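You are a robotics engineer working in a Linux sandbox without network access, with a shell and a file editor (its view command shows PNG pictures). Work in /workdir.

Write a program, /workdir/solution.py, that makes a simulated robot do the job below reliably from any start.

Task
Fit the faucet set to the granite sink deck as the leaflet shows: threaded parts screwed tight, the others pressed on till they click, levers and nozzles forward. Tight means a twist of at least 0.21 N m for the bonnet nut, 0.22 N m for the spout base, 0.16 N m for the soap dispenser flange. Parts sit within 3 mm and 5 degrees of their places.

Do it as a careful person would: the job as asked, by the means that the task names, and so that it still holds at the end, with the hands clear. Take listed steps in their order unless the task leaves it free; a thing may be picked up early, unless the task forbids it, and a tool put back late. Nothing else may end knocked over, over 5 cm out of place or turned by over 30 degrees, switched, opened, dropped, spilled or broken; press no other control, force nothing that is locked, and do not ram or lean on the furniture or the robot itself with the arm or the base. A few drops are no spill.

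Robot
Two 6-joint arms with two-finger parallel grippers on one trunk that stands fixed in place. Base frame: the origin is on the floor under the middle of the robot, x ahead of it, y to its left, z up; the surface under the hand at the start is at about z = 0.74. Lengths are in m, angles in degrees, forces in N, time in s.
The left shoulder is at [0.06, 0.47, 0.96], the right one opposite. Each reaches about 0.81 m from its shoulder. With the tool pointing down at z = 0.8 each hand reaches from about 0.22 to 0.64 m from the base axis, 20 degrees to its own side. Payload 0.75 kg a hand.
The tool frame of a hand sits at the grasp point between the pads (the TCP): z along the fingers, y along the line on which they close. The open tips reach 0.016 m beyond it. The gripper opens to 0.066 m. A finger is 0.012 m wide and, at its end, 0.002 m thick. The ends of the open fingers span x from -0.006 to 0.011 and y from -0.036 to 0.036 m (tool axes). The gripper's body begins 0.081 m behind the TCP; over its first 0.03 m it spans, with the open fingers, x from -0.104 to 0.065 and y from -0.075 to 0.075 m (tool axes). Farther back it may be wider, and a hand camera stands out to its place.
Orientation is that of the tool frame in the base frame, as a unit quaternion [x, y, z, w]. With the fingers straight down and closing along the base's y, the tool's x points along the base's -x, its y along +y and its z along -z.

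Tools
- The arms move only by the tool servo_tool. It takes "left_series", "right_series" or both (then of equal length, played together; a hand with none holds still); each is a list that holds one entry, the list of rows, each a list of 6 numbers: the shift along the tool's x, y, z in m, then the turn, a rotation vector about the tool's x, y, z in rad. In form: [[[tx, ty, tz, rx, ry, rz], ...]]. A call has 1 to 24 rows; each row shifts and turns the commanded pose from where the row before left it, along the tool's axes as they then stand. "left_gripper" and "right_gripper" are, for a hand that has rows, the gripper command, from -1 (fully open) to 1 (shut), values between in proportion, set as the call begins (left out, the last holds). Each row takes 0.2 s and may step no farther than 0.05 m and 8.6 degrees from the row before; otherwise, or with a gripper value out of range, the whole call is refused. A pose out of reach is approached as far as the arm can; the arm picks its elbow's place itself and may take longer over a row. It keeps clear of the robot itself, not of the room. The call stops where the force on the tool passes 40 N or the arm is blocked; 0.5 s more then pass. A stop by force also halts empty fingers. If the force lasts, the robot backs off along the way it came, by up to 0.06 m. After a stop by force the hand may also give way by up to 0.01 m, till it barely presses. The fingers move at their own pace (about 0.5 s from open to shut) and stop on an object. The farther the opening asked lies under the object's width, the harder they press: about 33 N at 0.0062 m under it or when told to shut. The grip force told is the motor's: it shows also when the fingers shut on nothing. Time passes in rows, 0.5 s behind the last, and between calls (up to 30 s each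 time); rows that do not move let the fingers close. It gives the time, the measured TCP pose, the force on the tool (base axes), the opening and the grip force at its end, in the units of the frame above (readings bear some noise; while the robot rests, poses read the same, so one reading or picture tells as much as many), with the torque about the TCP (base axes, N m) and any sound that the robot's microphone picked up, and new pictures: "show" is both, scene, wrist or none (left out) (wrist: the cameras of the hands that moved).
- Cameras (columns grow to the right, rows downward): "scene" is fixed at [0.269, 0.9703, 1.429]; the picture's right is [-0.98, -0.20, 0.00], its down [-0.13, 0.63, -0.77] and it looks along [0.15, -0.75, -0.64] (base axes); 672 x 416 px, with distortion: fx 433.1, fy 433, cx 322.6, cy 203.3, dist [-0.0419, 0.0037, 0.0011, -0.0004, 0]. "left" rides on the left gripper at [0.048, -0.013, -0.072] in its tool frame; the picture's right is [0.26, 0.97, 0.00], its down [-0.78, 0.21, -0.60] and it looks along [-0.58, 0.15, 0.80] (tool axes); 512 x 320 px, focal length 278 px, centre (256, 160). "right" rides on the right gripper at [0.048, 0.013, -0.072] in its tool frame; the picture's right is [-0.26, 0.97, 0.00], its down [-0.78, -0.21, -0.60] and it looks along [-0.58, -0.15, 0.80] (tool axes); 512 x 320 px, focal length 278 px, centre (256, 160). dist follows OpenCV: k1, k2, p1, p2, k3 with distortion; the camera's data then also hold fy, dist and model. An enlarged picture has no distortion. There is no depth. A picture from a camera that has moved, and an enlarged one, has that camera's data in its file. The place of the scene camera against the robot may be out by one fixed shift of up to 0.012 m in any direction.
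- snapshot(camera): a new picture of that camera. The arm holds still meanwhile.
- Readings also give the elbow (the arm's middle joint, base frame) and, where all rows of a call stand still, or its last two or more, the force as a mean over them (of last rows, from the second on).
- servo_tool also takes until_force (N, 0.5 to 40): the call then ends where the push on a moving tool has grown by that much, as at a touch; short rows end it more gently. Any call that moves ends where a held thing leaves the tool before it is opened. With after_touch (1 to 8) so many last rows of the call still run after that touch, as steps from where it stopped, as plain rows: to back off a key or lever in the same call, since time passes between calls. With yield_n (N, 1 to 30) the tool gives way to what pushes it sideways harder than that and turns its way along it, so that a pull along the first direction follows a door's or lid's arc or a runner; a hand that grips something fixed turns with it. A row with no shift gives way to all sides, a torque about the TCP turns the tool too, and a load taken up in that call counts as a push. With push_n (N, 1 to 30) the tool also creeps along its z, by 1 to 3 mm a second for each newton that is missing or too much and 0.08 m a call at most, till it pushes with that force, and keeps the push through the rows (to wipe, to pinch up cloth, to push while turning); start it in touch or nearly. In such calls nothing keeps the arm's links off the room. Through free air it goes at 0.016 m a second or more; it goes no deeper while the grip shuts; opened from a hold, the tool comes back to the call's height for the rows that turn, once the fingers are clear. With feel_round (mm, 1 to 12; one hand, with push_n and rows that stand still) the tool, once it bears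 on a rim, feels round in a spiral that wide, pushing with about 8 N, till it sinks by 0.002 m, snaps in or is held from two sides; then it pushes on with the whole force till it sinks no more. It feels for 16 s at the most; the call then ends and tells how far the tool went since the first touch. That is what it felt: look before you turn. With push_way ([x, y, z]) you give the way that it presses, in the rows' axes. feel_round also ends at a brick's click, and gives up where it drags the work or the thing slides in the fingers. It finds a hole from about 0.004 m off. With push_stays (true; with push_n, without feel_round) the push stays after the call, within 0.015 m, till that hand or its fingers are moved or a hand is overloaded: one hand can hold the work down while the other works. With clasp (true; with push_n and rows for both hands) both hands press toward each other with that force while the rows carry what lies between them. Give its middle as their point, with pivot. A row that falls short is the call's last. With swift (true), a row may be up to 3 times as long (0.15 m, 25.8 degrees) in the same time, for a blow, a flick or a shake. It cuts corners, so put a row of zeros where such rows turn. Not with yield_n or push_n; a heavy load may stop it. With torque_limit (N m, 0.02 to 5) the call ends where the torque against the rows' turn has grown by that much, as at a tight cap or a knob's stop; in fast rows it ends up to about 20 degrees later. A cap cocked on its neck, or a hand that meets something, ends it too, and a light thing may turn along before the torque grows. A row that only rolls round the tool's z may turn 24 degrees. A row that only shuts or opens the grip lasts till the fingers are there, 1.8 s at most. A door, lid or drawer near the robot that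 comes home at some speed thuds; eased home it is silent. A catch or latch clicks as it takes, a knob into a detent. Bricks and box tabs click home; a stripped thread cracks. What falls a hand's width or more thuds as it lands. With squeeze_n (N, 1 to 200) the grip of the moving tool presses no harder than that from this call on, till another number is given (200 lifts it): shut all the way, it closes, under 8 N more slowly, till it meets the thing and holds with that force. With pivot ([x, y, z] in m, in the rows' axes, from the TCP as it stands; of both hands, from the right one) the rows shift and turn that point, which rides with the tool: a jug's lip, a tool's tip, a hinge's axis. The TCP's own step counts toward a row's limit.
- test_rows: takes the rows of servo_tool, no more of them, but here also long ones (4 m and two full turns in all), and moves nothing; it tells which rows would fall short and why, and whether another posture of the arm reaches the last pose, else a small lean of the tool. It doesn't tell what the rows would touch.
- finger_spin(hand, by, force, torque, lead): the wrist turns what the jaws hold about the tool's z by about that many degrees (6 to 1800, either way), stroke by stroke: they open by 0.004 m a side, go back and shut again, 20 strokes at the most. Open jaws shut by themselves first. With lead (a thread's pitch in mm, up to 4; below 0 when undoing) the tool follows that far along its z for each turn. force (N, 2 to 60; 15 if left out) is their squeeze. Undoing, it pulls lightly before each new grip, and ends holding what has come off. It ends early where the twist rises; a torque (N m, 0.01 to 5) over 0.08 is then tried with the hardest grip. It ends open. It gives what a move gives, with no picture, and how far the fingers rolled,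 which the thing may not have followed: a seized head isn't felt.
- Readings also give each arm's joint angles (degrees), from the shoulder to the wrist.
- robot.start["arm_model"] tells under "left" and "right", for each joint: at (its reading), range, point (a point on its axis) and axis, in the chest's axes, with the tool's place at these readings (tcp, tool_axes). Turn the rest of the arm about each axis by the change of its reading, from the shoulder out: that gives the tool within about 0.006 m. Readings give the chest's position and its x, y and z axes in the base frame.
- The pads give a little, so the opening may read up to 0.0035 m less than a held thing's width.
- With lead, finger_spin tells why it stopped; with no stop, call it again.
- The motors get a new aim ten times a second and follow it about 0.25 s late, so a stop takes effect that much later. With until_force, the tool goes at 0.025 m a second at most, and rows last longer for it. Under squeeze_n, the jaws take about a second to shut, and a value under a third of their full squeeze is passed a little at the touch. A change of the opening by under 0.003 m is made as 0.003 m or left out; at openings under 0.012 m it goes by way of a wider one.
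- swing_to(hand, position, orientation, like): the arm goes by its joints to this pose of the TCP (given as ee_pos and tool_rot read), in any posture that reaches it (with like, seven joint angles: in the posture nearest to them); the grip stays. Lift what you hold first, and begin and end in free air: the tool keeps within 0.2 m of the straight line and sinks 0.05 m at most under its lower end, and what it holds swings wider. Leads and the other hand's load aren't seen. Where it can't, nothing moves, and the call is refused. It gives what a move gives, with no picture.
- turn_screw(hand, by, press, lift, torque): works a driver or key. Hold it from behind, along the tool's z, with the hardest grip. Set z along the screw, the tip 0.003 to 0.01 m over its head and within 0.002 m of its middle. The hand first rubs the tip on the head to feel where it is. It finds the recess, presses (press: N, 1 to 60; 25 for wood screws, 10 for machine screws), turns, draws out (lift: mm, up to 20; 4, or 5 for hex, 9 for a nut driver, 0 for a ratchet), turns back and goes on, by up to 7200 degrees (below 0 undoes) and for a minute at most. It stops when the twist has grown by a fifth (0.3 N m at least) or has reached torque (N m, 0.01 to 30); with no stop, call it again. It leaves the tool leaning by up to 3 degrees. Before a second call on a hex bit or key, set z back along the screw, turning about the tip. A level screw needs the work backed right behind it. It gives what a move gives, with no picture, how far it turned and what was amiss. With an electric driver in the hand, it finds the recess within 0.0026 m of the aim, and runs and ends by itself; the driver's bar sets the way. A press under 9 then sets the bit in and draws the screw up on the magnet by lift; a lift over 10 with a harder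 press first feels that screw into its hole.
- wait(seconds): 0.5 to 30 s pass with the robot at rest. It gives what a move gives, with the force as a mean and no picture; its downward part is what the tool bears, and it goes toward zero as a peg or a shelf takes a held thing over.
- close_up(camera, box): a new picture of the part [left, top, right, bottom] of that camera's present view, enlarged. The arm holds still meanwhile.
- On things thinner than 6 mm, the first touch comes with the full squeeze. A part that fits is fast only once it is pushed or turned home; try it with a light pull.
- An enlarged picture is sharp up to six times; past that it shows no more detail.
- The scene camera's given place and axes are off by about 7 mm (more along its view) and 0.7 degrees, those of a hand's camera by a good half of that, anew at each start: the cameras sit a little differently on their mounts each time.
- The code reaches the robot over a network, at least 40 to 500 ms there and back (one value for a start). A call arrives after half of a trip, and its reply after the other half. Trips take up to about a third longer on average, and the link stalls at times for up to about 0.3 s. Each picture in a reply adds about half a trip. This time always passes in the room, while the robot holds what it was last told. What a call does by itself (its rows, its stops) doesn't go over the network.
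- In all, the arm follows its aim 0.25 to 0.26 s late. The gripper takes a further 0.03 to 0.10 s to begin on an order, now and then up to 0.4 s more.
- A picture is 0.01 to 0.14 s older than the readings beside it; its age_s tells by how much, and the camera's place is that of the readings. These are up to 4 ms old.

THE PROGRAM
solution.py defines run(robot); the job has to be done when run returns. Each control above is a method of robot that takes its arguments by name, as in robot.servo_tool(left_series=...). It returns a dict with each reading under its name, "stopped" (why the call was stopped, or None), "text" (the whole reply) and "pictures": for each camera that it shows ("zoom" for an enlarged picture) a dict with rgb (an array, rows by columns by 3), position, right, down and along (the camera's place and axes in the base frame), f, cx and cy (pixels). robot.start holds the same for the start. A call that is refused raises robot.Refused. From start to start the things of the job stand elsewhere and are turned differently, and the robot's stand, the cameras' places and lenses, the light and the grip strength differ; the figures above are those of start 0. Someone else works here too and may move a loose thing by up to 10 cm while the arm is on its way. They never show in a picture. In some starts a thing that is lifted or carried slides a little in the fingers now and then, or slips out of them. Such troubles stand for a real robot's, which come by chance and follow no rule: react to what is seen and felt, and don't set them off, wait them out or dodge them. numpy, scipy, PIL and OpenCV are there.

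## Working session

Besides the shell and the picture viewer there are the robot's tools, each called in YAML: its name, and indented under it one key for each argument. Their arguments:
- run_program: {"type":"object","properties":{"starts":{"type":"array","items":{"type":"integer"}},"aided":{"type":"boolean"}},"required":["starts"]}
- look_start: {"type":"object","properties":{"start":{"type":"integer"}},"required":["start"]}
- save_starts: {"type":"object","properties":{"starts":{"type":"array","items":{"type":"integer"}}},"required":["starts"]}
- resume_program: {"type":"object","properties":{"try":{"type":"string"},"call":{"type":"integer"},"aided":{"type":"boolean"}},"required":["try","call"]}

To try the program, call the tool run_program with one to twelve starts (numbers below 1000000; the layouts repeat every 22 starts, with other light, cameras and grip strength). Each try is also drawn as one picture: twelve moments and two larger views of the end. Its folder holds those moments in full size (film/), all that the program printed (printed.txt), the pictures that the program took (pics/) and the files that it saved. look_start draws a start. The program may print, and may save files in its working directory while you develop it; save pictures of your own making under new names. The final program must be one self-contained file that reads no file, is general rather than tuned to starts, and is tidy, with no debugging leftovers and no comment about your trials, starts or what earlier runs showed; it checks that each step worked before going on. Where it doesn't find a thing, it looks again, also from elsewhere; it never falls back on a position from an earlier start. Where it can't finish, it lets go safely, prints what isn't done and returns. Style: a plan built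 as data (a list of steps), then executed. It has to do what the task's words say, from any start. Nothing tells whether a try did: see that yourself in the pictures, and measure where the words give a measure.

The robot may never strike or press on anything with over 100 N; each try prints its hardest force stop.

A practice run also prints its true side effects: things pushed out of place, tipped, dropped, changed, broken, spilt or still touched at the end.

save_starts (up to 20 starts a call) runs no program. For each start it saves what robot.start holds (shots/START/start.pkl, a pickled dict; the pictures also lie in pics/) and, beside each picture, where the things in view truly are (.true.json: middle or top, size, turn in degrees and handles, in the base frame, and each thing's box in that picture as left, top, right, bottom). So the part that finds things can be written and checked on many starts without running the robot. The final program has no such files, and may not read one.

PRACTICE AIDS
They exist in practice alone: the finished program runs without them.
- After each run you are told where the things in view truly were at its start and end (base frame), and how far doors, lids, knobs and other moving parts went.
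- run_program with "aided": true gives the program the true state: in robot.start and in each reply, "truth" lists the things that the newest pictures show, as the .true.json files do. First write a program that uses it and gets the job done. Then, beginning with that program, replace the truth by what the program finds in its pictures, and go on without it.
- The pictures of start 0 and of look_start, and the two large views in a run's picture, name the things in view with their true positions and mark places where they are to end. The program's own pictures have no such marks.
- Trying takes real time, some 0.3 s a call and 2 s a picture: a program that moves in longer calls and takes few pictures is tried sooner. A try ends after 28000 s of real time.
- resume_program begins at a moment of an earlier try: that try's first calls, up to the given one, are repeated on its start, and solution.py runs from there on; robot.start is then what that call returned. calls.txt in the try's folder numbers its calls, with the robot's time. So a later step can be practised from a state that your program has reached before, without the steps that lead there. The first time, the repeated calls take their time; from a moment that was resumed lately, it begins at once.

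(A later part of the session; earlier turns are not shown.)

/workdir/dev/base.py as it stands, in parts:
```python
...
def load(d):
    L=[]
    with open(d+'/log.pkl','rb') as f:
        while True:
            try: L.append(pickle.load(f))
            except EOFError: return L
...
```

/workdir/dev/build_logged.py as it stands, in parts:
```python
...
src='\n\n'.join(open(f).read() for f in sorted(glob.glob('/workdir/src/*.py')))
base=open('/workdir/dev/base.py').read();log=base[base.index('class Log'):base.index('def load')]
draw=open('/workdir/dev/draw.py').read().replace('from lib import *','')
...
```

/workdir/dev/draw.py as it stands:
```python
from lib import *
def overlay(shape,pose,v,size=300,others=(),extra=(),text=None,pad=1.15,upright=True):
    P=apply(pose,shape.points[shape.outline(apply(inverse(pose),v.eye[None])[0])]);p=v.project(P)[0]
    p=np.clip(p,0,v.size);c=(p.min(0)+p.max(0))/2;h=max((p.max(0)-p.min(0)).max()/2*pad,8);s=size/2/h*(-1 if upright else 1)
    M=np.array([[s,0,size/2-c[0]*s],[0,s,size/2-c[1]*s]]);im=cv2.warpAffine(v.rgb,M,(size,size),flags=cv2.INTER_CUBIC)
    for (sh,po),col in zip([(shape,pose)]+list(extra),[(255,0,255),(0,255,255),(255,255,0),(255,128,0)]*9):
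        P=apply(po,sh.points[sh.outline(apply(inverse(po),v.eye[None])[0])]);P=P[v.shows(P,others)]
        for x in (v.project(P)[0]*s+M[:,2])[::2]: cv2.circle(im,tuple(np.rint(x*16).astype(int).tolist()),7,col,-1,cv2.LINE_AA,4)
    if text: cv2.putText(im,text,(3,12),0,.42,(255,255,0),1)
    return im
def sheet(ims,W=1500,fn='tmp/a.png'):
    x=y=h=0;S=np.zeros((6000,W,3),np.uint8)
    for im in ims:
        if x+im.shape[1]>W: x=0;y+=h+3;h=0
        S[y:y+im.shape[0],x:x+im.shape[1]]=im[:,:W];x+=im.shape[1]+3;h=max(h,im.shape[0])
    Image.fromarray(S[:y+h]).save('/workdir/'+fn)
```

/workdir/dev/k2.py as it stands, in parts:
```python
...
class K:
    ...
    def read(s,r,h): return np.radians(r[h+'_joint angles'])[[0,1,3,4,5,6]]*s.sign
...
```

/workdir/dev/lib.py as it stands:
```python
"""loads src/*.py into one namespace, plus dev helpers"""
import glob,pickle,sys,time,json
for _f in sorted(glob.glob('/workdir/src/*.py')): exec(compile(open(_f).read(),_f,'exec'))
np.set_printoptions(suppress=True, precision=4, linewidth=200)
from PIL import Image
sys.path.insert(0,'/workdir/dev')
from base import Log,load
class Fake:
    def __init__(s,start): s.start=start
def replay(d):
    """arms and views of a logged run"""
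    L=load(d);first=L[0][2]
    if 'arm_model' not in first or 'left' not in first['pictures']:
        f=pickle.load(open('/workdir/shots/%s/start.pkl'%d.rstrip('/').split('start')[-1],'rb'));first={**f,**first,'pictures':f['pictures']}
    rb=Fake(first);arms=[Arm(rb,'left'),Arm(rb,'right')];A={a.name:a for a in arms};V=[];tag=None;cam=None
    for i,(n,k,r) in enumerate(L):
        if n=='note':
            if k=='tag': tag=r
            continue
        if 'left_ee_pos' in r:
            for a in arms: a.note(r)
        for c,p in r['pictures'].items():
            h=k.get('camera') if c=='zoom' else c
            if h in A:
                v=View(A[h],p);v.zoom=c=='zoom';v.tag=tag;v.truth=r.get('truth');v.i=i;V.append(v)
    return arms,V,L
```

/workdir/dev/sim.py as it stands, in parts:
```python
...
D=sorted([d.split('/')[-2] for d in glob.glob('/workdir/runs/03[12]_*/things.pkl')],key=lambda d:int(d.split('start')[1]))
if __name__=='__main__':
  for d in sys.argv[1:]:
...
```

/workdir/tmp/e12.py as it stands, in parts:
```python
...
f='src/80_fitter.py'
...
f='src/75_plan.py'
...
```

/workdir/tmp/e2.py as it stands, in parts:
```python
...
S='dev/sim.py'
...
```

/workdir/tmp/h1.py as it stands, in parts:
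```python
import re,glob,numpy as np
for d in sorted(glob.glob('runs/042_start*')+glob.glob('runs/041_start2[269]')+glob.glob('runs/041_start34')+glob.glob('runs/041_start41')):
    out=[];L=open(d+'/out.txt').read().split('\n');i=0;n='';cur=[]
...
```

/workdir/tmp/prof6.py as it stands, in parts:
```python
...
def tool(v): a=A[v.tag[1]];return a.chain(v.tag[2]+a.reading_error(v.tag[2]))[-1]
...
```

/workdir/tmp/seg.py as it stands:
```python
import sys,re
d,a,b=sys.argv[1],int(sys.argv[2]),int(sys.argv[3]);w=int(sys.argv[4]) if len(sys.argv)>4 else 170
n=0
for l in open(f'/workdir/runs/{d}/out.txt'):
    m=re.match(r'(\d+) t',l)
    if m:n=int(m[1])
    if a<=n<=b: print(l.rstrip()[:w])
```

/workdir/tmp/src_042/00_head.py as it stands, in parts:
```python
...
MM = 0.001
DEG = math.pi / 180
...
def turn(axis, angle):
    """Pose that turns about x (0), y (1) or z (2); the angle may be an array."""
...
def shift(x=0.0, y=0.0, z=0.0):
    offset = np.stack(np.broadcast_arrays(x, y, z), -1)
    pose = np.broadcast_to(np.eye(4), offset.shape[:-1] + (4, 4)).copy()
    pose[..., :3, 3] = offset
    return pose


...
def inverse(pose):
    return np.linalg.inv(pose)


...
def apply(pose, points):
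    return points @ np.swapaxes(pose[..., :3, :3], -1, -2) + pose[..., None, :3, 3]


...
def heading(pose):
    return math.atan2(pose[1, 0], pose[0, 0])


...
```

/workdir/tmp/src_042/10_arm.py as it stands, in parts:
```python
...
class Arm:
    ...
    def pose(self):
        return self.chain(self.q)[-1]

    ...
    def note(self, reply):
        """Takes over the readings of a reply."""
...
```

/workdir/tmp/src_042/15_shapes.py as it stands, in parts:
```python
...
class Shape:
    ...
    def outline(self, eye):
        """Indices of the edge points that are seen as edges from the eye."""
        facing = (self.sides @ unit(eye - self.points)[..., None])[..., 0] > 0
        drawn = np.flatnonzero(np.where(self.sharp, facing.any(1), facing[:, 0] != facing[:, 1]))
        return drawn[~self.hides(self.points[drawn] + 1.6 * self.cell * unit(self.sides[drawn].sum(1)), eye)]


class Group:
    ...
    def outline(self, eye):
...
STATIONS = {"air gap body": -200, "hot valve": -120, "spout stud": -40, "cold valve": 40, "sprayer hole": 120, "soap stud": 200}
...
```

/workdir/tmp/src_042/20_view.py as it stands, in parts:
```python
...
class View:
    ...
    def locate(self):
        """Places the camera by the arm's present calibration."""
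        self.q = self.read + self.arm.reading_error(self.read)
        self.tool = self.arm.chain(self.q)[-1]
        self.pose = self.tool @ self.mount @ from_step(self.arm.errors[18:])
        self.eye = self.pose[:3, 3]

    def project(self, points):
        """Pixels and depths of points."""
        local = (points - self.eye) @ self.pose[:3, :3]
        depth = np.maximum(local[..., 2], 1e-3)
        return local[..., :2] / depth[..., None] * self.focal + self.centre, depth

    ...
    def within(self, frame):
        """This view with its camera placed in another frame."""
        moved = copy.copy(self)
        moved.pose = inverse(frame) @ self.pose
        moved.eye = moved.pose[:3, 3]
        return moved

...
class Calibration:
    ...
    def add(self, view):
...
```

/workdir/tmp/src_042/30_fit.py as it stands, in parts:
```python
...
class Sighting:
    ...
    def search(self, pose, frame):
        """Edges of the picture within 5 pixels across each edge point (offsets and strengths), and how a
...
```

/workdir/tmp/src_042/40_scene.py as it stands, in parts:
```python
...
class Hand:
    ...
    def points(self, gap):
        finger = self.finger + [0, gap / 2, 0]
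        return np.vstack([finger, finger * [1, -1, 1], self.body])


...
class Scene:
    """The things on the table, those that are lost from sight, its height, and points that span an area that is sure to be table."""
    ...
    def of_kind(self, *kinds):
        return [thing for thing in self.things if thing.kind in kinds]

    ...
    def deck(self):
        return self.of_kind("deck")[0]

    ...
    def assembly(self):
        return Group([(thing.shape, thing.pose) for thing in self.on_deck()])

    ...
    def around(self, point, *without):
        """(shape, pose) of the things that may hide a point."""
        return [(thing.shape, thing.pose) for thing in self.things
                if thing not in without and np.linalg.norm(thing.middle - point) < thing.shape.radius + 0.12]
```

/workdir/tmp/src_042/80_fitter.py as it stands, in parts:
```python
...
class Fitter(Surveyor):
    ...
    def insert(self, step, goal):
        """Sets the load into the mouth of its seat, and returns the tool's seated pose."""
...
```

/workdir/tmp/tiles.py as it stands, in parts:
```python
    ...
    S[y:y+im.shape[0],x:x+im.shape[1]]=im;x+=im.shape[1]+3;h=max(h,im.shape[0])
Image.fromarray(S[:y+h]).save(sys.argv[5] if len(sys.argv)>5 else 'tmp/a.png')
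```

```bash
cd /workdir; cat > tmp/h2.py <<'E'
import re,glob,numpy as np
for part in ('cold lever','hot lever','pump head','sprayer','spout'):
  print('==',part)
  for d in sorted(glob.glob('runs/042_start*')+glob.glob('runs/041_start*')):
    L=open(d+'/out.txt').read().split('\n');i=0;out=[];on=False
    while i<len(L):
        l=L[i]
        if l.startswith('STEP'):
            on=' '.join(l.split()[2:-2])==part and not any('check' in o for o in out)
        if on and l.startswith('  grab'): out=[]
        m=re.match(r'   fit (.*) 1\.2 score',l)
        if on and m:
            F=[]
            while re.match(r'   fit .* (1\.2|3\.5|1) score',L[i]):
                q=re.match(r'   fit (.*) (\S+) score (\S+) moved \[(.*?)\] turned \[(.*?)\]',L[i]);F.append((float(q[3])+(.06 if not F else 0),np.array(q[4].split(),float),np.array(q[5].split(),float)));i+=1
            k=int(np.argmax([f[0] for f in F]))
            out.append(f"{F[0][0]-.06:.2f}"+(f">{'nwa'[k]}{F[k][0]:.2f}/{np.linalg.norm(F[k][1]):.0f}mm/{np.linalg.norm(F[k][2]):.0f}d" if k else ''))
            continue
        if on and l.startswith('  face'): out.append('face'+l.split()[-1])
        if on and l.startswith('  enter'): out.append('e'+l.split()[3])
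        if on and l.startswith('  check'): out.append('check '+l.split()[5]);on=False
        i+=1
    if out: print(d[5:8],d[14:],' '.join(out)[:170])
E
python3 tmp/h2.py
```

```text
== cold lever
041 22 0.65 0.56 e6 0.51 check -0.8
041 26 0.59 0.57 e6 0.58 check -0.6
041 29 0.53 0.48 e6 0.48 check -0.8
041 34 0.59 0.57 e6 0.57 check 0.4
041 41 0.61 0.54 e6 0.51 check -0.7
042 20 0.58 0.58 e6 0.57 check -0.4
042 21 0.51>w0.62/3mm/6d 0.51 e6 0.48 check 2.1
042 25 0.56 0.47 e6 0.44 check -0.5
042 30 0.37>a0.62/4mm/8d 0.51 e6 0.51 check 0.2
042 32 0.45 0.51 e6 0.37 check 6.0
042 33 0.56 0.60 e6 0.55 check 0.7
042 37 0.54 0.59 e6 0.53 check -0.6
042 40 0.49 0.51 e6 0.51 check -0.1
042 53 0.58 0.56 e6 0.52 check -0.4
042 56 0.61 0.55 e6 0.50 check -0.2
042 63 0.62 0.52 e6 0.52 check -0.3
== hot lever
041 22 0.55 0.53 e6 0.53 check 0.4
041 26 0.65 0.57 e6 0.54 check -0.1
041 29 0.46>a0.62/2mm/5d 0.53 e22 0.45 check 2.0
041 34 0.57 0.51 e6 0.51 check 14.6
041 41 0.58 0.53 e6 0.23>w0.39/6mm/14d check 16.0
042 20 0.65 0.51 e6 0.58 check -0.2
042 21 0.45>a0.59/3mm/7d 0.43 e6 0.50 check -2.7
042 25 0.66 0.38 e6 0.53 check -0.2
042 30 0.70 0.52 e6 0.55 check 0.1
042 32 0.48 0.40 e6 0.39 check -0.1
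042 33 0.63 0.55 e6 0.54 check -13.3
042 37 0.56 0.47 e6 0.49 check 0.3
042 40 0.65 0.53 e6 0.60 check -0.8
042 53 0.66 0.55 e6 0.50 check 0.5
042 56 0.64 0.61 e6 0.63 check -13.8
042 63 0.56 0.50 e6 0.54 check 0.8
== pump head
041 22 0.54 0.35 e5 0.41 check 0.4
041 26 0.38 0.43 e4 0.38 check 0.5
041 29 0.54 0.75 e7 0.56 0.61 face2.0 check -0.1
042 20 0.61
042 21 0.58 0.54 e5 0.46 check -0.4
042 25 0.42 0.41 e5 0.33 check 0.5
042 30 0.50 0.26 e5 0.31 check -0.4
042 32 0.53 0.29 e5 0.38 check 3.7
042 33 0.57 0.40 e5 0.32 0.41 face-4.0 check -3.9
042 37 0.47 0.49 e5 0.37 check 0.7
042 40 0.53 0.35 e12 0.45 check -0.2
042 53 0.68 0.23>w0.31/5mm/10d e21 0.46 check 1.4
042 56 0.61 0.48 e12 0.43 check -1.7
042 63 0.50 0.60 e5 0.53 check 0.7
== sprayer
041 22 0.40 0.36 e7 0.42 check -80.3
041 26 0.43 0.53 e7 0.40 check 78.8
041 29 0.49 0.41 e7 0.47 check 83.2
042 21 0.38 0.37 e16 0.56 check 54.8
042 25 0.49 0.37 e7 0.55 check 82.2
042 30 0.50 0.49 e6 0.40 check 83.4
042 32 0.47 0.35 e7 0.50 check 83.4
042 33 0.38 0.32>a0.43/2mm/11d e7 0.45 check 88.3
042 37 0.29>a0.38/3mm/17d 0.26 e7 0.31 check 97.2
042 40 0.43 0.41 e7 0.49 check 89.5
042 53 0.51 0.49 e7 0.48 check -81.9
042 56 0.46 0.40>w0.50/5mm/4d e7 0.52 check 82.0
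042 63 0.48 0.50 e7 0.44 check 63.6
== spout
041 22 0.51 0.46 e7 0.41 check -3.1
041 26 0.57 0.49 e7 0.59 check -1.3
041 29 0.43>a0.50/3mm/2d 0.47 e6 0.43 check -2.7
042 21 0.53 0.43 e6 0.50 check 4.1
042 25 0.61 0.51 e6 0.47 check 1.8
042 30 0.54 0.48 e6 0.46 check 0.1
042 32 0.59 0.58 e6 0.52 check -0.7
042 33 0.51 0.44 e6 0.47 check 1.6
042 37 0.59 0.55 e7 0.51 check 3.8
042 40 0.55 0.52 e6 0.50 check -0.6
042 53 0.75>a0.84/5mm/5d 0.48>w0.57/13mm/10d e22 0.43
042 56 0.64 0.63 e7 0.51 check 0.9
042 63 0.81 0.60 e6 0.54 check -0.7
```

```bash
cd /workdir; python3 tmp/h1.py | cut -c1-250; tail -c 600 runs/042_start21/printed.txt; grep -A8 'STEP 19' runs/042_start21/steps.txt | cut -c1-120;  grep -A8 'STEP 19' runs/042_start37/steps.txt | cut -c1-120; grep -A14 'STEP 8 ' runs/042_start32/steps.txt | cut -c1-120
```

```text
041_start22 [cap]e17; [cover]e15
041_start26 [holder]e15; NF:holder; ag:holder1
041_start29 [hot lever]e22; [red button]e16
041_start34 
041_start41 [nut]e22; #886 hot lever 0.23>0.39 6mm 14d; e7; NF:blue button; ag:blue button1
042_start20 [blue button]e20; #939 cover 0.45>0.60 5mm 8d; #942 cover 0.69>0.78 4mm 2d; e18; [flange]e31; #1108 pump 0.60>0.70 1mm 7d; #1110 pump 0.32>0.39 1mm 5d; e9; #1138 pump head 0.55>0.66 10mm 9d; e5; NF:pump head
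042_start21 #578 cold lever 0.51>0.62 3mm 6d; e6; [holder]e43MISS; #905 holder 0.14>0.49 4mm 26d; e5; [sprayer]e16
042_start25 
042_start30 [spout base]e22
042_start32 #881 holder 0.10>0.42 14mm 2d; e12; #1079 sprayer 0.48>0.61 4mm 3d
042_start33 [red button]e29
042_start37 [spout base]e22; [nut]e21; ag:sprayer0
042_start39 
042_start40 [cover]e15
042_start53 #151 blue cartridge 0.33>0.41 1mm 6d; e7; [spout base]e15; NF:blue button; ag:blue button1; #984 pump head 0.23>0.31 5mm 10d; e21; ag:sprayer0; #1288 spout 0.48>0.57 13mm 10d; e22; NF:spout
042_start56 #1252 sprayer 0.40>0.50 5mm 4d; e7
042_start63 [spout base]e44MISS; #891 cover 0.36>0.50 4mm 1d; e16

spout base fitted at the spout stud
nut fitted at the cold valve
nut: the nut is not in the fingers
nut fitted at the hot valve
escutcheon fitted at the cold valve
escutcheon fitted at the hot valve
cold lever fitted at the cold valve
hot lever fitted at the hot valve
blue button fitted at the cold valve
red button fitted at the hot valve
cap fitted at the air gap body
cover fitted at the air gap body
flange fitted at the soap stud
holder fitted at the sprayer hole
pump fitted at the soap stud
pump head fitted at the soap stud
sprayer fitted at the sprayer hole
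spout fitted at the spout stud
STEP 19 spout #1041 t2640
  grab #1043 l cost 3 grip spout 72/12 tilt 41 at [544 313 842]
  sighted #1059 [-0.9 -1.7 1.1] hold [56.0 0.6 64.8]
  enter #1066 calls 6 [-0.6 0.6]
  check #1078 h -1.2 turn 4.1 lean 1
LEFT [] #1081 t 2744 cpu 276 real 3862 MB 362
STEP 19 spout #1084 t2494
  grab #1087 l cost 3 grip spout 72/12 tilt 40 at [542 412 843]
  sighted #1102 [1.9 -1.8 -0.3] hold [55.9 0.6 65.8]
  enter #1110 calls 7 [-0.7 1.3]
  check #1119 h -1.8 turn 3.8 lean 0
LEFT [] #1122 t 2582 cpu 513 real 3851 MB 397
STEP 8 cold lever #573 t1288
  grab #575 r cost 4 grip cold lever 14/9.0 tilt 15 at [461 -62 755] > [346 11]
  grab #591 l cost 1 grip cold lever 14/9.0 tilt 35 at [323 -2 755]
  enter #605 calls 6 [-0.1 0.0]
  check #615 h 0.7 turn 6.0 lean 0
  grab #616 l cost 1 grip cold lever 14/9.0 tilt 35 at [563 54 860]
  enter #631 calls 6 [0.0 0.4]
  check #641 h 0.9 turn -0.3 lean 0
STEP 9 hot lever #641 t1414
  grab #642 l cost 1 grip hot lever 14/9.0 tilt 15 at [442 279 756]
  enter #656 calls 6 [0.2 0.1]
  check #666 h 0.1 turn -0.1 lean 0
STEP 10 blue button #666 t1458
  grab #668 r cost 3 grip blue button 10/9.0 tilt 60 at [472 -264 778]
  enter #688 calls 7 [0.2 0.5]
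```

```bash
cd /workdir; python3 tmp/seg.py 042_start21 1043 1078 200 | grep -v 'deck+' | cut -c1-175; python3 tmp/seg.py 042_start37 1100 1119 200 | grep -v 'deck+' | cut -c1-175
```

```text
1043 t2654 l n17  at [516.9 443.9 1000.9] err [-1.4 0.4 -1.2] [0.2 0.0 -0.3] F[-7 0 -2] T[0.07 0.21 -0.03] gap 65.9
   fit spout 3.5 score 0.57 moved [0.3 0.0 -0.8] turned [-0.8 0.2 0.2] -> [599.3 312.6 742.4]
  grab #1043 l cost 3 grip spout 72/12 tilt 41 at [544 313 842]
1044 t2658 l n14  at [595.2 346.1 872.4] err [-2.0 -2.0 2.3] [-0.0 -0.1 -0.4] F[2 0 3] T[0.03 0.15 -0.14] gap 38.1
1045 t2660 l n7  at [595.9 326.0 844.6] err [-1.9 0.0 0.3] [0.1 0.0 -0.3] F[0 1 3] T[0.01 0.17 -0.14] gap 38.1
1046 t2662 l n4  at [595.2 319.6 835.8] err [-2.8 0.1 -0.9] [0.1 0.3 -0.3] F[-6 1 2] T[0.01 0.20 -0.13] gap 38.1
1047 t2664 l n4  at [595.7 315.1 830.1] err [-2.5 -0.4 -2.1] [0.2 0.4 -0.4] F[-10 1 2] T[0.01 0.11 -0.17] gap 38.1
1048 t2665 l n2  at [596.3 315.0 829.9] err [-1.8 -0.5 -2.2] [0.2 0.4 -0.3] F[-9 1 2] T[-0.01 0.11 0.02] gap 19.4
1049 t2668 l n9  at [599.4 313.4 880.2] err [1.2 -2.1 0.0] [-0.2 -0.2 -0.5] F[2 0 -8] T[-0.03 -0.29 0.17] gap 19.4
   fit spout 1.2 score 0.53 moved [-0.3 -1.0 1.6] turned [-1.2 1.3 0.9] -> [55.6 1.6 67.1]
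   fit spout 3.5 score 0.56 moved [-1.7 -0.6 2.1] turned [-0.6 3.5 0.8] -> [57.0 1.2 65.6]
   fit spout 1 score 0.55 moved [-1.8 -1.1 2.9] turned [-3.2 0.5 -1.3] -> [55.1 1.7 67.3]
1050 t2671 l n9  at [574.9 246.3 913.5] err [74.1 124.2 -41.1] [0.5 -2.0 -10.6] F[13 -2 -4] T[0.09 -0.02 -0.15] gap 19.4
1051 t2677 l n24  at [496.1 122.8 957.9] err [-4.6 0.8 3.4] [-0.3 -0.5 -0.4] F[-7 4 -3] T[-0.01 0.07 -0.12] gap 19.4
   fit spout 1.2 score 0.43 moved [0.4 0.2 -0.5] turned [-0.1 0.9 0.2] -> [56.9 2.1 65.5]
   fit spout 3.5 score 0.43 moved [0.2 0.1 -1.2] turned [-0.1 1.2 0.1] -> [57.2 1.9 64.4]
   fit spout 1 score 0.45 moved [2.1 0.2 -1.5] turned [1.3 0.6 1.8] -> [56.6 2.1 66.3]
1053 t2683 l n12  at [480.9 118.9 1032.1] err [-22.3 105.8 77.5] [0.6 -0.5 -0.4] F[-7 6 -6] T[0.06 0.07 -0.13] gap 19.4
1054 t2689 l n24  at [501.6 12.7 960.7] err [-1.6 -0.4 6.1] [-0.1 -0.6 -0.1] F[-9 8 -4] T[0.09 0.07 -0.13] gap 19.4
1055 t2690 l n3  at [501.8 12.4 960.9] err [-1.3 -0.7 6.3] [-0.1 -0.7 -0.1] F[-9 8 -4] T[0.06 0.08 -0.10] gap 19.4
1056 t2694 r n13  at [339.5 -358.1 1058.6] err [-0.5 1.9 -1.4] [-0.0 -0.2 -0.1] F[0 -1 3] T[-0.09 0.19 0.07] gap 65.6
1057 t2695 l n1  at [502.1 11.6 961.0] err [-1.1 -1.4 6.4] [-0.2 -0.7 -0.1] F[-6 5 -3] T[0.05 -0.04 -0.12] gap 19.4
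1058 t2697 r n1  at [339.2 -357.7 1057.6] err [-0.8 2.3 -2.4] [-0.0 -0.0 -0.0] F[-1 -1 2] T[-0.10 0.13 0.04] gap 65.6
   fit spout 1.5 score 0.39 moved [-0.4 -0.8 -1.7] turned [0.4 -0.5 -0.2] -> [56.0 0.6 64.8]
  sighted #1059 [-0.9 -1.7 1.1] hold [56.0 0.6 64.8]
1060 t2703 r n13  at [218.8 -548.9 1120.0] err [-1.2 1.1 0.0] [-0.1 -0.1 0.1] F[1 -0 -4] T[-0.06 -0.21 0.02] gap 65.6
1061 t2704 l n3  at [503.0 11.0 958.7] err [-1.2 -1.8 7.3] [-0.6 -0.7 -0.2] F[-6 5 -3] T[0.08 0.04 -0.08] gap 19.4
1062 t2706 l n4  at [502.0 11.8 947.3] err [-2.2 -1.0 3.8] [-0.3 -0.8 -0.7] F[1 -1 0] T[0.22 0.00 -0.10] gap 19.4
1063 t2708 l n4  at [503.3 11.5 938.3] err [-0.9 -1.3 0.9] [-0.3 -0.8 -0.8] F[0 -1 0] T[0.18 -0.03 -0.08] gap 19.4
1064 t2710 l n3  at [503.8 13.1 934.4] err [-0.4 0.3 -0.9] [-0.4 -0.8 -0.9] F[1 -1 0] T[0.15 -0.02 -0.14] gap 19.4 push 1
1065 t2711 l n4  at [503.4 13.9 928.0] err [-0.7 1.1 -3.4] [-0.0 -0.5 -0.9] F[-2 1 -1] T[0.02 -0.18 -0.02] gap 19.4 push 2
1066 t2713 l n5  at [503.5 13.4 919.0] err [-0.6 0.6 -5.9] [-0.1 -0.3 -0.9] F[0 -1 0] T[0.08 0.04 -0.13] gap 19.4 push 3
  enter #1066 calls 6 [-0.6 0.6]
1067 t2714 l n1  at [503.6 13.4 918.7] err [-0.6 0.6 -6.2] [-0.0 -0.3 -0.8] F[-1 -1 0] T[0.07 0.01 -0.17] gap 19.4 push 3
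   fit spout 1.2 score 0.50 moved [1.3 0.3 0.8] turned [-0.3 -0.1 0.4] -> [56.8 1.8 65.3]
   fit spout 3.5 score 0.50 moved [2.2 0.3 0.7] turned [-0.2 -0.8 0.9] -> [56.3 2.1 66.2]
   fit spout 1 score 0.49 moved [4.3 0.6 -2.2] turned [2.9 0.4 3.8] -> [57.1 1.7 65.0]
1068 t2717 l n6  at [502.3 14.5 910.6] err [-1.2 1.1 -5.1] [-0.1 -0.5 -0.9] F[1 -2 1] T[0.07 -0.05 -0.13] gap 19.4 push 3
1069 t2719 l n5  at [502.4 13.4 906.3] err [-1.1 -0.0 -1.3] [-0.3 -0.4 -0.7] F[-4 1 3] T[-0.02 -0.09 0.00] gap 19.4 push 5
1070 t2720 l n4  at [503.1 12.5 905.8] err [-0.5 -0.9 2.5] [-0.6 -0.6 -0.6] F[-4 2 10] T[0.04 -0.12 0.06] gap 19.4 push 9
1071 t2722 l n3  at [503.2 12.5 905.6] err [-0.4 -0.9 2.8] [-0.5 -0.6 -0.6] F[-4 1 15] T[-0.18 -0.21 0.09] gap 19.4 push 14
1072 t2723 l n3  at [503.0 12.3 905.4] err [-0.6 -1.1 2.8] [-0.4 -0.8 -1.0] F[-8 4 19] T[-0.07 -0.22 0.11] gap 19.4 push 20
1073 t2725 l n3  at [502.8 11.8 903.2] err [-0.7 -1.6 0.8] [-0.1 -0.7 -1.1] F[-5 0 21] T[-0.17 -0.26 0.19] gap 19.4 push 26 heard: snap
1074 t2727 l n4  at [503.0 11.4 902.9] err [-0.6 -2.0 0.7] [-0.8 -0.8 -0.8] F[4 -4 7] T[0.21 -0.12 -0.13] gap 19.4
1075 t2729 l n2  at [502.5 11.4 903.0] err [-1.0 -2.0 0.8] [-0.8 -0.6 -0.8] F[-3 2 -1] T[-0.02 -0.15 0.10] gap 38.3
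1076 t2732 l n9  at [495.0 48.0 934.2] err [-0.7 2.4 -5.4] [0.0 0.0 -0.2] F[9 -7 -2] T[-0.07 -0.12 0.11] gap 38.3
1077 t2734 l n4  at [458.3 66.1 970.5] err [0.2 0.8 0.8] [0.1 0.3 -0.2] F[9 -6 -1] T[0.02 0.13 -0.13] gap 65.9
   fit spout 0.4 score 0.47 moved [2.8 -5.4 -0.8] turned [0.3 0.4 5.2] -> [502.8 9.9 817.8]
  check #1078 h -1.2 turn 4.1 lean 1
1100 t2543 l n1  at [553.4 103.5 959.5] err [0.8 0.0 4.4] [-0.4 -0.7 0.0] F[-9 5 -3] T[0.12 -0.05 -0.14] gap 19.2
1101 t2545 r n1  at [339.8 -363.1 1058.1] err [-0.2 -3.1 -1.9] [-0.2 0.0 0.1] F[-1 -1 3] T[-0.09 0.16 0.08] gap 66.0
   fit spout 1.5 score 0.53 moved [1.9 -0.4 -0.1] turned [0.5 -0.4 1.7] -> [55.9 0.6 65.8]
  sighted #1102 [1.9 -1.8 -0.3] hold [55.9 0.6 65.8]
1103 t2550 r n13  at [219.6 -550.0 1116.5] err [-0.4 0.0 -3.5] [0.3 -0.1 -0.2] F[1 -0 -4] T[-0.05 -0.19 0.00] gap 66.0
1104 t2551 l n3  at [552.5 103.5 955.5] err [-0.4 -0.1 1.9] [-0.6 -0.4 -0.1] F[15 -6 -2] T[-0.02 0.04 -0.14] gap 19.2
1105 t2553 l n4  at [552.1 102.6 949.7] err [-0.8 -1.0 4.0] [-0.5 -0.8 -0.1] F[3 -1 -0] T[0.16 -0.01 -0.14] gap 19.2
1106 t2554 l n4  at [551.9 102.2 942.1] err [-0.9 -1.4 2.5] [-0.5 -0.7 -0.5] F[2 -1 0] T[0.12 0.01 -0.13] gap 19.2
1107 t2555 l n3  at [551.8 103.1 933.3] err [-1.1 -0.5 -5.8] [-0.1 -0.3 -0.5] F[-2 1 -1] T[-0.04 -0.13 -0.04] gap 19.2 push 2
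1108 t2557 l n5  at [553.8 103.8 928.8] err [0.9 0.3 -1.5] [-0.0 -0.6 -0.6] F[2 -1 -0] T[0.09 0.00 -0.17] gap 19.2 push 1
1109 t2559 l n4  at [553.4 103.8 923.3] err [0.6 0.2 -2.5] [-0.2 -0.4 -0.4] F[2 -1 1] T[0.11 0.06 -0.15] gap 19.2 push 2
1110 t2560 l n4  at [552.1 104.9 913.9] err [-0.7 1.3 -6.5] [0.2 -0.2 -0.5] F[2 -1 0] T[0.04 0.03 -0.10] gap 19.2 push 4
  enter #1110 calls 7 [-0.7 1.3]
1111 t2561 l n1  at [552.2 104.9 913.6] err [-0.7 1.3 -6.8] [0.2 -0.2 -0.5] F[1 -1 0] T[0.05 0.02 -0.17] gap 19.2 push 4
   fit spout 1.2 score 0.51 moved [-0.3 0.3 -0.5] turned [0.2 -0.2 -0.1] -> [55.4 0.6 65.8]
   fit spout 3.5 score 0.49 moved [0.0 0.3 -0.8] turned [0.3 -0.5 0.0] -> [55.2 0.5 65.9]
   fit spout 1 score 0.52 moved [0.3 0.4 -0.9] turned [0.8 -0.1 0.6] -> [55.4 0.5 65.9]
1112 t2563 l n6  at [552.1 104.6 907.2] err [-0.0 -0.3 -3.4] [-0.1 -0.5 -0.5] F[2 -1 4] T[0.20 0.08 -0.14] gap 19.2 push 5
1113 t2565 l n5  at [553.3 102.7 906.5] err [1.1 -2.2 2.3] [-1.0 -0.5 0.3] F[2 -0 13] T[-0.03 -0.05 -0.02] gap 19.2 push 8
1114 t2566 l n3  at [553.1 103.6 905.4] err [1.0 -1.3 1.9] [-0.6 -0.6 0.2] F[6 -3 17] T[0.04 0.13 -0.18] gap 19.2 push 13 heard: snap
1115 t2567 l n3  at [553.0 103.6 905.6] err [0.8 -1.3 1.2] [-0.9 -0.5 0.1] F[8 -3 4] T[0.18 0.07 -0.12] gap 19.2
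1116 t2569 l n2  at [552.8 103.9 905.3] err [0.7 -1.0 0.9] [-0.8 -0.5 0.2] F[6 -2 1] T[-0.08 -0.05 0.05] gap 38.4
1117 t2572 l n11  at [551.8 147.8 947.9] err [0.7 0.8 -6.0] [-0.2 -0.1 0.2] F[12 -5 -1] T[-0.09 -0.15 0.20] gap 38.4
1118 t2573 l n4  at [518.5 161.2 982.3] err [-2.0 0.4 -1.6] [0.0 -0.1 -0.4] F[11 -4 1] T[-0.06 0.21 -0.11] gap 66.0
   fit spout 0.4 score 0.59 moved [0.8 -3.9 -1.6] turned [-0.0 0.2 3.9] -> [552.8 102.7 818.7]
  check #1119 h -1.8 turn 3.8 lean 0
```

```bash
cd /workdir; sed -n 1,85p src/20_view.py; cat dev/base.py | cut -c1-200 | head -50
```

```text
# ---------------------------------------------------------------- pictures and self-calibration

# Unknown errors of one arm and their likely size: joint offsets, sag under load, play, camera shift and turn.
ERROR_SPREAD = np.r_[np.array([3, 3, 3, 4, 4, 4]) * DEG, np.array([1e-3, 0.1, 0.1, 0.2, 0.2, 1e-3]) * DEG,
                     np.array([1e-3, 0.1, 1e-3, 0.1, 0.1, 0.1]) * DEG, [3 * MM] * 3, [0.5 * DEG] * 3]

# One finger as convex pieces in the tool frame, from levels of (z, least x, greatest x, thickness) in mm.
FINGER_LEVELS = [(16.5, -2, 8, 2), (0, -9, 12, 8), (-35, -23, 20, 19), (-47, -28, 27, 24), (-58, -27, 21, 26)]
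FINGER = [np.array([(x, y, z) for z, low, high, thickness in pair for x in (low, high) for y in (0, thickness)]) * MM
          for pair in zip(FINGER_LEVELS, FINGER_LEVELS[1:])]


class View:
    """A picture from a hand camera, with the camera's true place."""

    def __init__(self, arm, picture):
        self.arm, self.read, self.gap = arm, arm.read.copy(), arm.gap
        self.rgb = np.ascontiguousarray(picture["rgb"])
        self.focal = picture["f"]
        self.centre = np.array([picture["cx"], picture["cy"]]) - 0.5
        self.size = np.array(self.rgb.shape[1::-1])
        given = shift(*picture["position"])
        given[:3, :3] = Rotation.from_matrix(np.array([picture[k] for k in ("right", "down", "along")]).T).as_matrix()
        self.mount = inverse(arm.chain(self.read)[-1]) @ given
        self.locate()
        self.clear = self.free_of_fingers()

    def locate(self):
        """Places the camera by the arm's present calibration."""
        self.q = self.read + self.arm.reading_error(self.read)
        self.tool = self.arm.chain(self.q)[-1]
        self.pose = self.tool @ self.mount @ from_step(self.arm.errors[18:])
        self.eye = self.pose[:3, 3]

    def project(self, points):
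        """Pixels and depths of points."""
        local = (points - self.eye) @ self.pose[:3, :3]
        depth = np.maximum(local[..., 2], 1e-3)
        return local[..., :2] / depth[..., None] * self.focal + self.centre, depth

    def rays(self, pixels):
        flat = (pixels - self.centre) / self.focal
        return np.concatenate([flat, np.ones_like(flat[..., :1])], -1) @ self.pose[:3, :3].T

    def within(self, frame):
        """This view with its camera placed in another frame."""
        moved = copy.copy(self)
        moved.pose = inverse(frame) @ self.pose
        moved.eye = moved.pose[:3, 3]
        return moved

    def with_gap(self, gap):
        """This view with the fingers at another opening."""
        changed = copy.copy(self)
        changed.gap = gap
        changed.locate()
        changed.clear = changed.free_of_fingers()
        return changed

    def enlarged(self, points):
        """A close-up of the points, taken from the same place."""
        pixels = np.clip(self.project(points)[0], 0, self.size)
        half = np.maximum(np.ptp(pixels, axis=0) / self.size * 0.55 + 0.03, 1 / 12).max() * self.size
        if half[0] > 0.36 * self.size[0]:
            return self
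        middle = np.clip((pixels.min(0) + pixels.max(0)) / 2, half, self.size - half)
        box = np.rint(np.r_[middle - half, middle + half]).astype(int).tolist()
        return View(self.arm, self.arm.robot.close_up(camera=self.arm.name, box=box)["pictures"]["zoom"])

    def free_of_fingers(self):
        mask = np.ones(self.rgb.shape[:2], np.uint8)
        for side, piece in itertools.product((1, -1), FINGER):
            corners = (piece + [0, self.gap / 2, 0]) * [1, side, 1]
            pixels = np.clip(self.project(apply(self.tool, corners))[0], -2e4, 2e4)
            cv2.fillConvexPoly(mask, cv2.convexHull(pixels.astype(np.int32)), 0)
        return cv2.erode(mask, np.ones((1, int(self.focal / 25)), np.uint8), borderValue=1) & cv2.erode(
            mask, np.ones((int(self.focal / 25), 1), np.uint8), borderValue=1)

    def shows(self, points, others=()):
        """Which points are in the picture, with no finger and none of the other (shape, pose) in front."""
        pixels = np.rint(self.project(points)[0])
        seen = ((pixels >= 3) & (pixels < self.size - 3)).all(-1)
        seen[seen] = self.clear[tuple(pixels[seen].astype(int).T[::-1])]
        for shape, pose in others:
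            if seen.any():
import numpy as np, pickle, math
from scipy.spatial.transform import Rotation as Rot
np.set_printoptions(suppress=True, precision=4, linewidth=200)
DOWN=Rot.from_quat([0,1,0,0]).as_matrix()
def rz(d): return Rot.from_euler('z',d,degrees=True).as_matrix()
def ry(d): return Rot.from_euler('y',d,degrees=True).as_matrix()
def rx(d): return Rot.from_euler('x',d,degrees=True).as_matrix()
def ori(yaw=0,pitch=0,roll=0): return rz(yaw)@ry(-pitch)@rx(roll)@DOWN
class Log:
    """wraps robot and logs all replies"""
    def __init__(s,robot):
        s.r=robot; s.start=robot.start; s.Refused=robot.Refused; s.f=open('log.pkl','wb'); s.n=0
        pickle.dump(('start',{},robot.start),s.f); s.f.flush()
    def __getattr__(s,name):
        def call(**k):
            r=getattr(s.r,name)(**k); s.n+=1
            pickle.dump((name,k,r),s.f); s.f.flush()
            return r
        return call
    def note(s,tag,data):
        pickle.dump(('note',tag,data),s.f); s.f.flush()
def load(d):
    L=[]
    with open(d+'/log.pkl','rb') as f:
        while True:
            try: L.append(pickle.load(f))
            except EOFError: return L
class Arm:
    def __init__(s,robot,h):
        s.robot=robot;s.h=h;s.take(robot.start);s.cp=s.p.copy();s.cR=s.R.copy()
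    def take(s,r):
        h=s.h; s.last=r
        s.p=np.array(r[h+'_ee_pos']);s.R=Rot.from_quat(r[h+'_tool_rot']).as_matrix();s.q=np.array(r[h+'_joint angles']);s.F=np.array(r[h+'_wrist_force']);s.gap=r[h+'_finger_gap']
        return r
    def swing(s,p,R,**k):
        r=s.take(s.robot.swing_to(hand=s.h,position=[float(x) for x in p],orientation=[float(x) for x in Rot.from_matrix(R).as_quat()],**k)); s.cp=np.array(p,float);s.cR=R.copy(); return r
    def go(s,p,R=None,step=0.04,rest=1,**k):
        p=np.array(p,float); R=s.cR if R is None else R
        w=Rot.from_matrix(s.cR.T@R).as_rotvec()
        n=int(max(1,math.ceil(np.linalg.norm(p-s.cp)/step),math.ceil(np.degrees(np.linalg.norm(w))/8)))
        rows=[];Rc=s.cR.copy();d=(p-s.cp)/n
        for i in range(n):
            rows.append([*map(float,Rc.T@d),*map(float,w/n)]);Rc=Rc@Rot.from_rotvec(w/n).as_matrix()
        rows+=[[0.]*6]*rest
        for i in range(0,len(rows),24):
            r=s.take(s.robot.servo_tool(**{s.h+'_series':[rows[i:i+24]]},**k))
            if r['stopped']: print('STOP',r['stopped'])
        s.cp=p;s.cR=R.copy(); return r
```

```bash
cd /workdir; cat > tmp/st1.py <<'E'
import sys;sys.path.insert(0,'/workdir/dev')
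from harness import *
import re
def case(d):
    arms,V,L=replay(d);sn=sorted(glob.glob(d+'/snap_19_*.pkl'))[0];S=pickle.load(open(sn,'rb'))
    for a,e in zip(arms,S['arms']): a.errors=e['errors']
    sc=Scene();sc.__dict__.update(S['scene'])
    for k,p,l in S['things']: sc.add(k,p,l)
    txt=open(d+'/out.txt').read().split('STEP 19')[1]
    n=int(re.search(r'sighted #(\d+)',txt)[1]);hp=np.array(re.search(r'sighted #\d+ \[.*?\] hold \[(.*?)\]',txt)[1].split(),float)*MM
    ck=re.search(r'check #\d+ h \S+ turn (\S+)',txt);ck=float(ck[1]) if ck else None
    side=re.search(r'grab #\d+ (\w)',txt)[1];arm=arms[side=='r']
    vs=[v for v in V if n-4<=v.i<=n]
    for v in vs: v.locate()
    last={}
    for v in vs: last[v.arm.name]=v
    arm.note(L[[v.i for v in vs if not v.zoom][-1]][2]);tool=arm.pose
    e=int(re.search(r'enter #(\d+)',txt)[1]);arm.note(L[e][2]);te=arm.pose
    home=sc.deck.pose@shift(0,STATIONS['spout stud']*MM,14*MM)
    hold=inverse(te)@home;hold[:3,3]=hp
    return dict(sc=sc,views=list(last.values()),tool=tool,hold=hold,home=home,ck=ck,side=side)
if __name__=='__main__':
    C={}
    for d in sorted(glob.glob('runs/042_start*')+glob.glob('runs/041_start2[269]')):
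        if not glob.glob(d+'/snap_19_*'): continue
        c=case(d);
        for v in c['views']: v.arm=None
        c['things']=[(t.kind,t.pose,t.loose) for t in c.pop('sc').things];C[d[14:]]=c;print(d,c['ck'],c['side'],[(v.zoom,v.focal) for v in c['views']],flush=True)
    pickle.dump(C,open('tmp/st1.pkl','wb'))
E
sed -i 's/^class View:/class View:/' src/20_view.py; OMP_NUM_THREADS=1 timeout 500 python3 tmp/st1.py 2>&1 | tail -20
```

```text
runs/041_start22 -3.1 r [(False, 277.7), (True, 566.0)]
runs/041_start26 -1.3 l [(False, 277.7), (True, 648.6)]
runs/041_start29 -2.7 l [(False, 277.7), (True, 472.3)]
runs/042_start21 4.1 l [(False, 277.7), (True, 499.2)]
runs/042_start25 1.8 l [(False, 277.7), (True, 652.1)]
runs/042_start30 0.1 l [(False, 277.7), (True, 564.2)]
runs/042_start32 -0.7 l [(False, 277.7), (True, 608.6)]
runs/042_start33 1.6 l [(False, 277.7), (True, 667.4)]
runs/042_start37 3.8 l [(False, 277.7), (True, 584.6)]
runs/042_start40 -0.6 l [(False, 277.7), (True, 525.8)]
runs/042_start53 None l [(False, 277.7), (True, 596.3)]
runs/042_start56 0.9 l [(False, 277.7), (True, 463.1)]
runs/042_start63 -0.7 l [(False, 277.7), (True, 502.0)]
```

```bash
cd /workdir; cat > tmp/st2.py <<'E'
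import sys;sys.path.insert(0,'/workdir/dev')
from harness import *
import harness
loc=harness._locate
C=pickle.load(open('tmp/st1.pkl','rb'));sc=Scene();T=[]
for key,c in C.items():
    sc.things=[]
    for k,p,l in c['things']: sc.add(k,p,l)
    load=sc.of_kind('spout')[0];tool,hold,home=c['tool'],c['hold'],c['home'];point=home[:3,3]+[0,0,.029]
    views=[];ds=[]
    for v in c['views']:
        error,score=loc(sc.assembly(),np.eye(4),[v],(2,2,2,.1,.1,.1),shift(*point),[(load.shape,tool@hold)]);ds.append(score)
        views.append(v.within(error@tool))
    others=[(s,inverse(tool)@p) for s,p in sc.around(point,load)]
    c['V']=views;c['others']=others
    out=[]
    for spread,frame in (((1.5,1.5,1.5,2,2,2.5),hold@shift(*load.shape.middle)),((1.5,1.5,1.5,2,2,4),hold@shift(z=.08))):
        p,s=loc(load.shape,hold,views,spread,frame,others);out.append(f'{heading(inverse(home)@tool@p)/DEG-heading(inverse(home)@tool@hold)/DEG:5.1f} {s:.2f}')
    fits=[loc(load.shape,hold@turn(2,a*DEG),views,(1.5,1.5,1.5,1.5,1.5,1.5),hold@shift(z=.08),others) for a in (-5,0,5)]
    out+=['|']+[f'{heading(inverse(hold)@p)/DEG:5.1f} {s:.2f}' for p,s in fits]
    print(key,c['ck'],np.round(ds,2),*out,flush=True)
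    if key in('21','37','22'):
        for v in c['views']:
            w=views[c['views'].index(v)]
            for h in (hold,hold@turn(2,c['ck']*DEG))[:2 if v.focal>300 else 1]:
                im=w.rgb.copy();im=cv2.resize(im,None,fx=2,fy=2,interpolation=cv2.INTER_CUBIC)
                idx=load.shape.outline(apply(inverse(h),w.eye[None])[0]);px=w.project(apply(h,load.shape.points[idx]))[0]*2+.5
                for x,y in px[::3].astype(int):
                    if 0<=x<im.shape[1] and 0<=y<im.shape[0]: im[y,x]=(255,0,0)
                T.append(cv2.resize(im,(660,412),interpolation=cv2.INTER_AREA)[::-1,::-1])
pickle.dump(C,open('tmp/st2.pkl','wb'))
Image.fromarray(np.vstack([np.hstack(T[i:i+3]) for i in range(0,9,3)])).save('tmp/a.png')
E
OMP_NUM_THREADS=1 timeout 550 python3 tmp/st2.py 2>&1 | tail -20
```

```text
22 -3.1 [0.03 0.05]   0.0 0.00   0.0 0.00 |  -5.0 0.00   0.0 0.00   5.0 0.00
26 -1.3 [0.39 0.43]   0.6 0.47  -0.4 0.46 |  -2.7 0.46  -0.1 0.45   2.3 0.45
29 -2.7 [0.07 0.04]   3.6 0.31  12.0 0.34 |  -5.5 0.29  -0.6 0.30   5.2 0.29
21 4.1 [0.45 0.49]  -1.2 0.45  -1.4 0.52 |  -1.7 0.49  -1.3 0.52   1.2 0.41
25 1.8 [0.45 0.32]  -0.2 0.44  -0.3 0.44 |  -2.1 0.45  -0.2 0.44   1.7 0.43
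30 0.1 [0.5  0.47]  -0.2 0.46  -0.5 0.45 |  -1.0 0.44  -0.3 0.45   0.0 0.40
32 -0.7 [0.3  0.35]   0.1 0.46  -0.1 0.49 |  -1.2 0.46  -0.1 0.47   1.2 0.43
33 1.6 [0.38 0.39]   0.2 0.34   0.5 0.33 |  -3.7 0.34   0.5 0.34   5.4 0.37
37 3.8 [0.49 0.38]  -1.0 0.53  -1.1 0.54 |  -1.9 0.54  -0.7 0.53   5.2 0.46
40 -0.6 [0.51 0.4 ]   0.5 0.49   1.4 0.48 |  -4.8 0.46   0.8 0.48   2.8 0.46
53 None [0.33 0.37]   1.4 0.26   2.2 0.28 |  -4.5 0.30   1.2 0.29   4.5 0.31
56 0.9 [0.36 0.38]   0.2 0.45  -0.3 0.43 |  -4.3 0.46  -0.1 0.45   3.0 0.44
63 -0.7 [0.3  0.44]   0.3 0.49  -0.3 0.51 |  -5.9 0.44  -0.3 0.51   0.6 0.40
```

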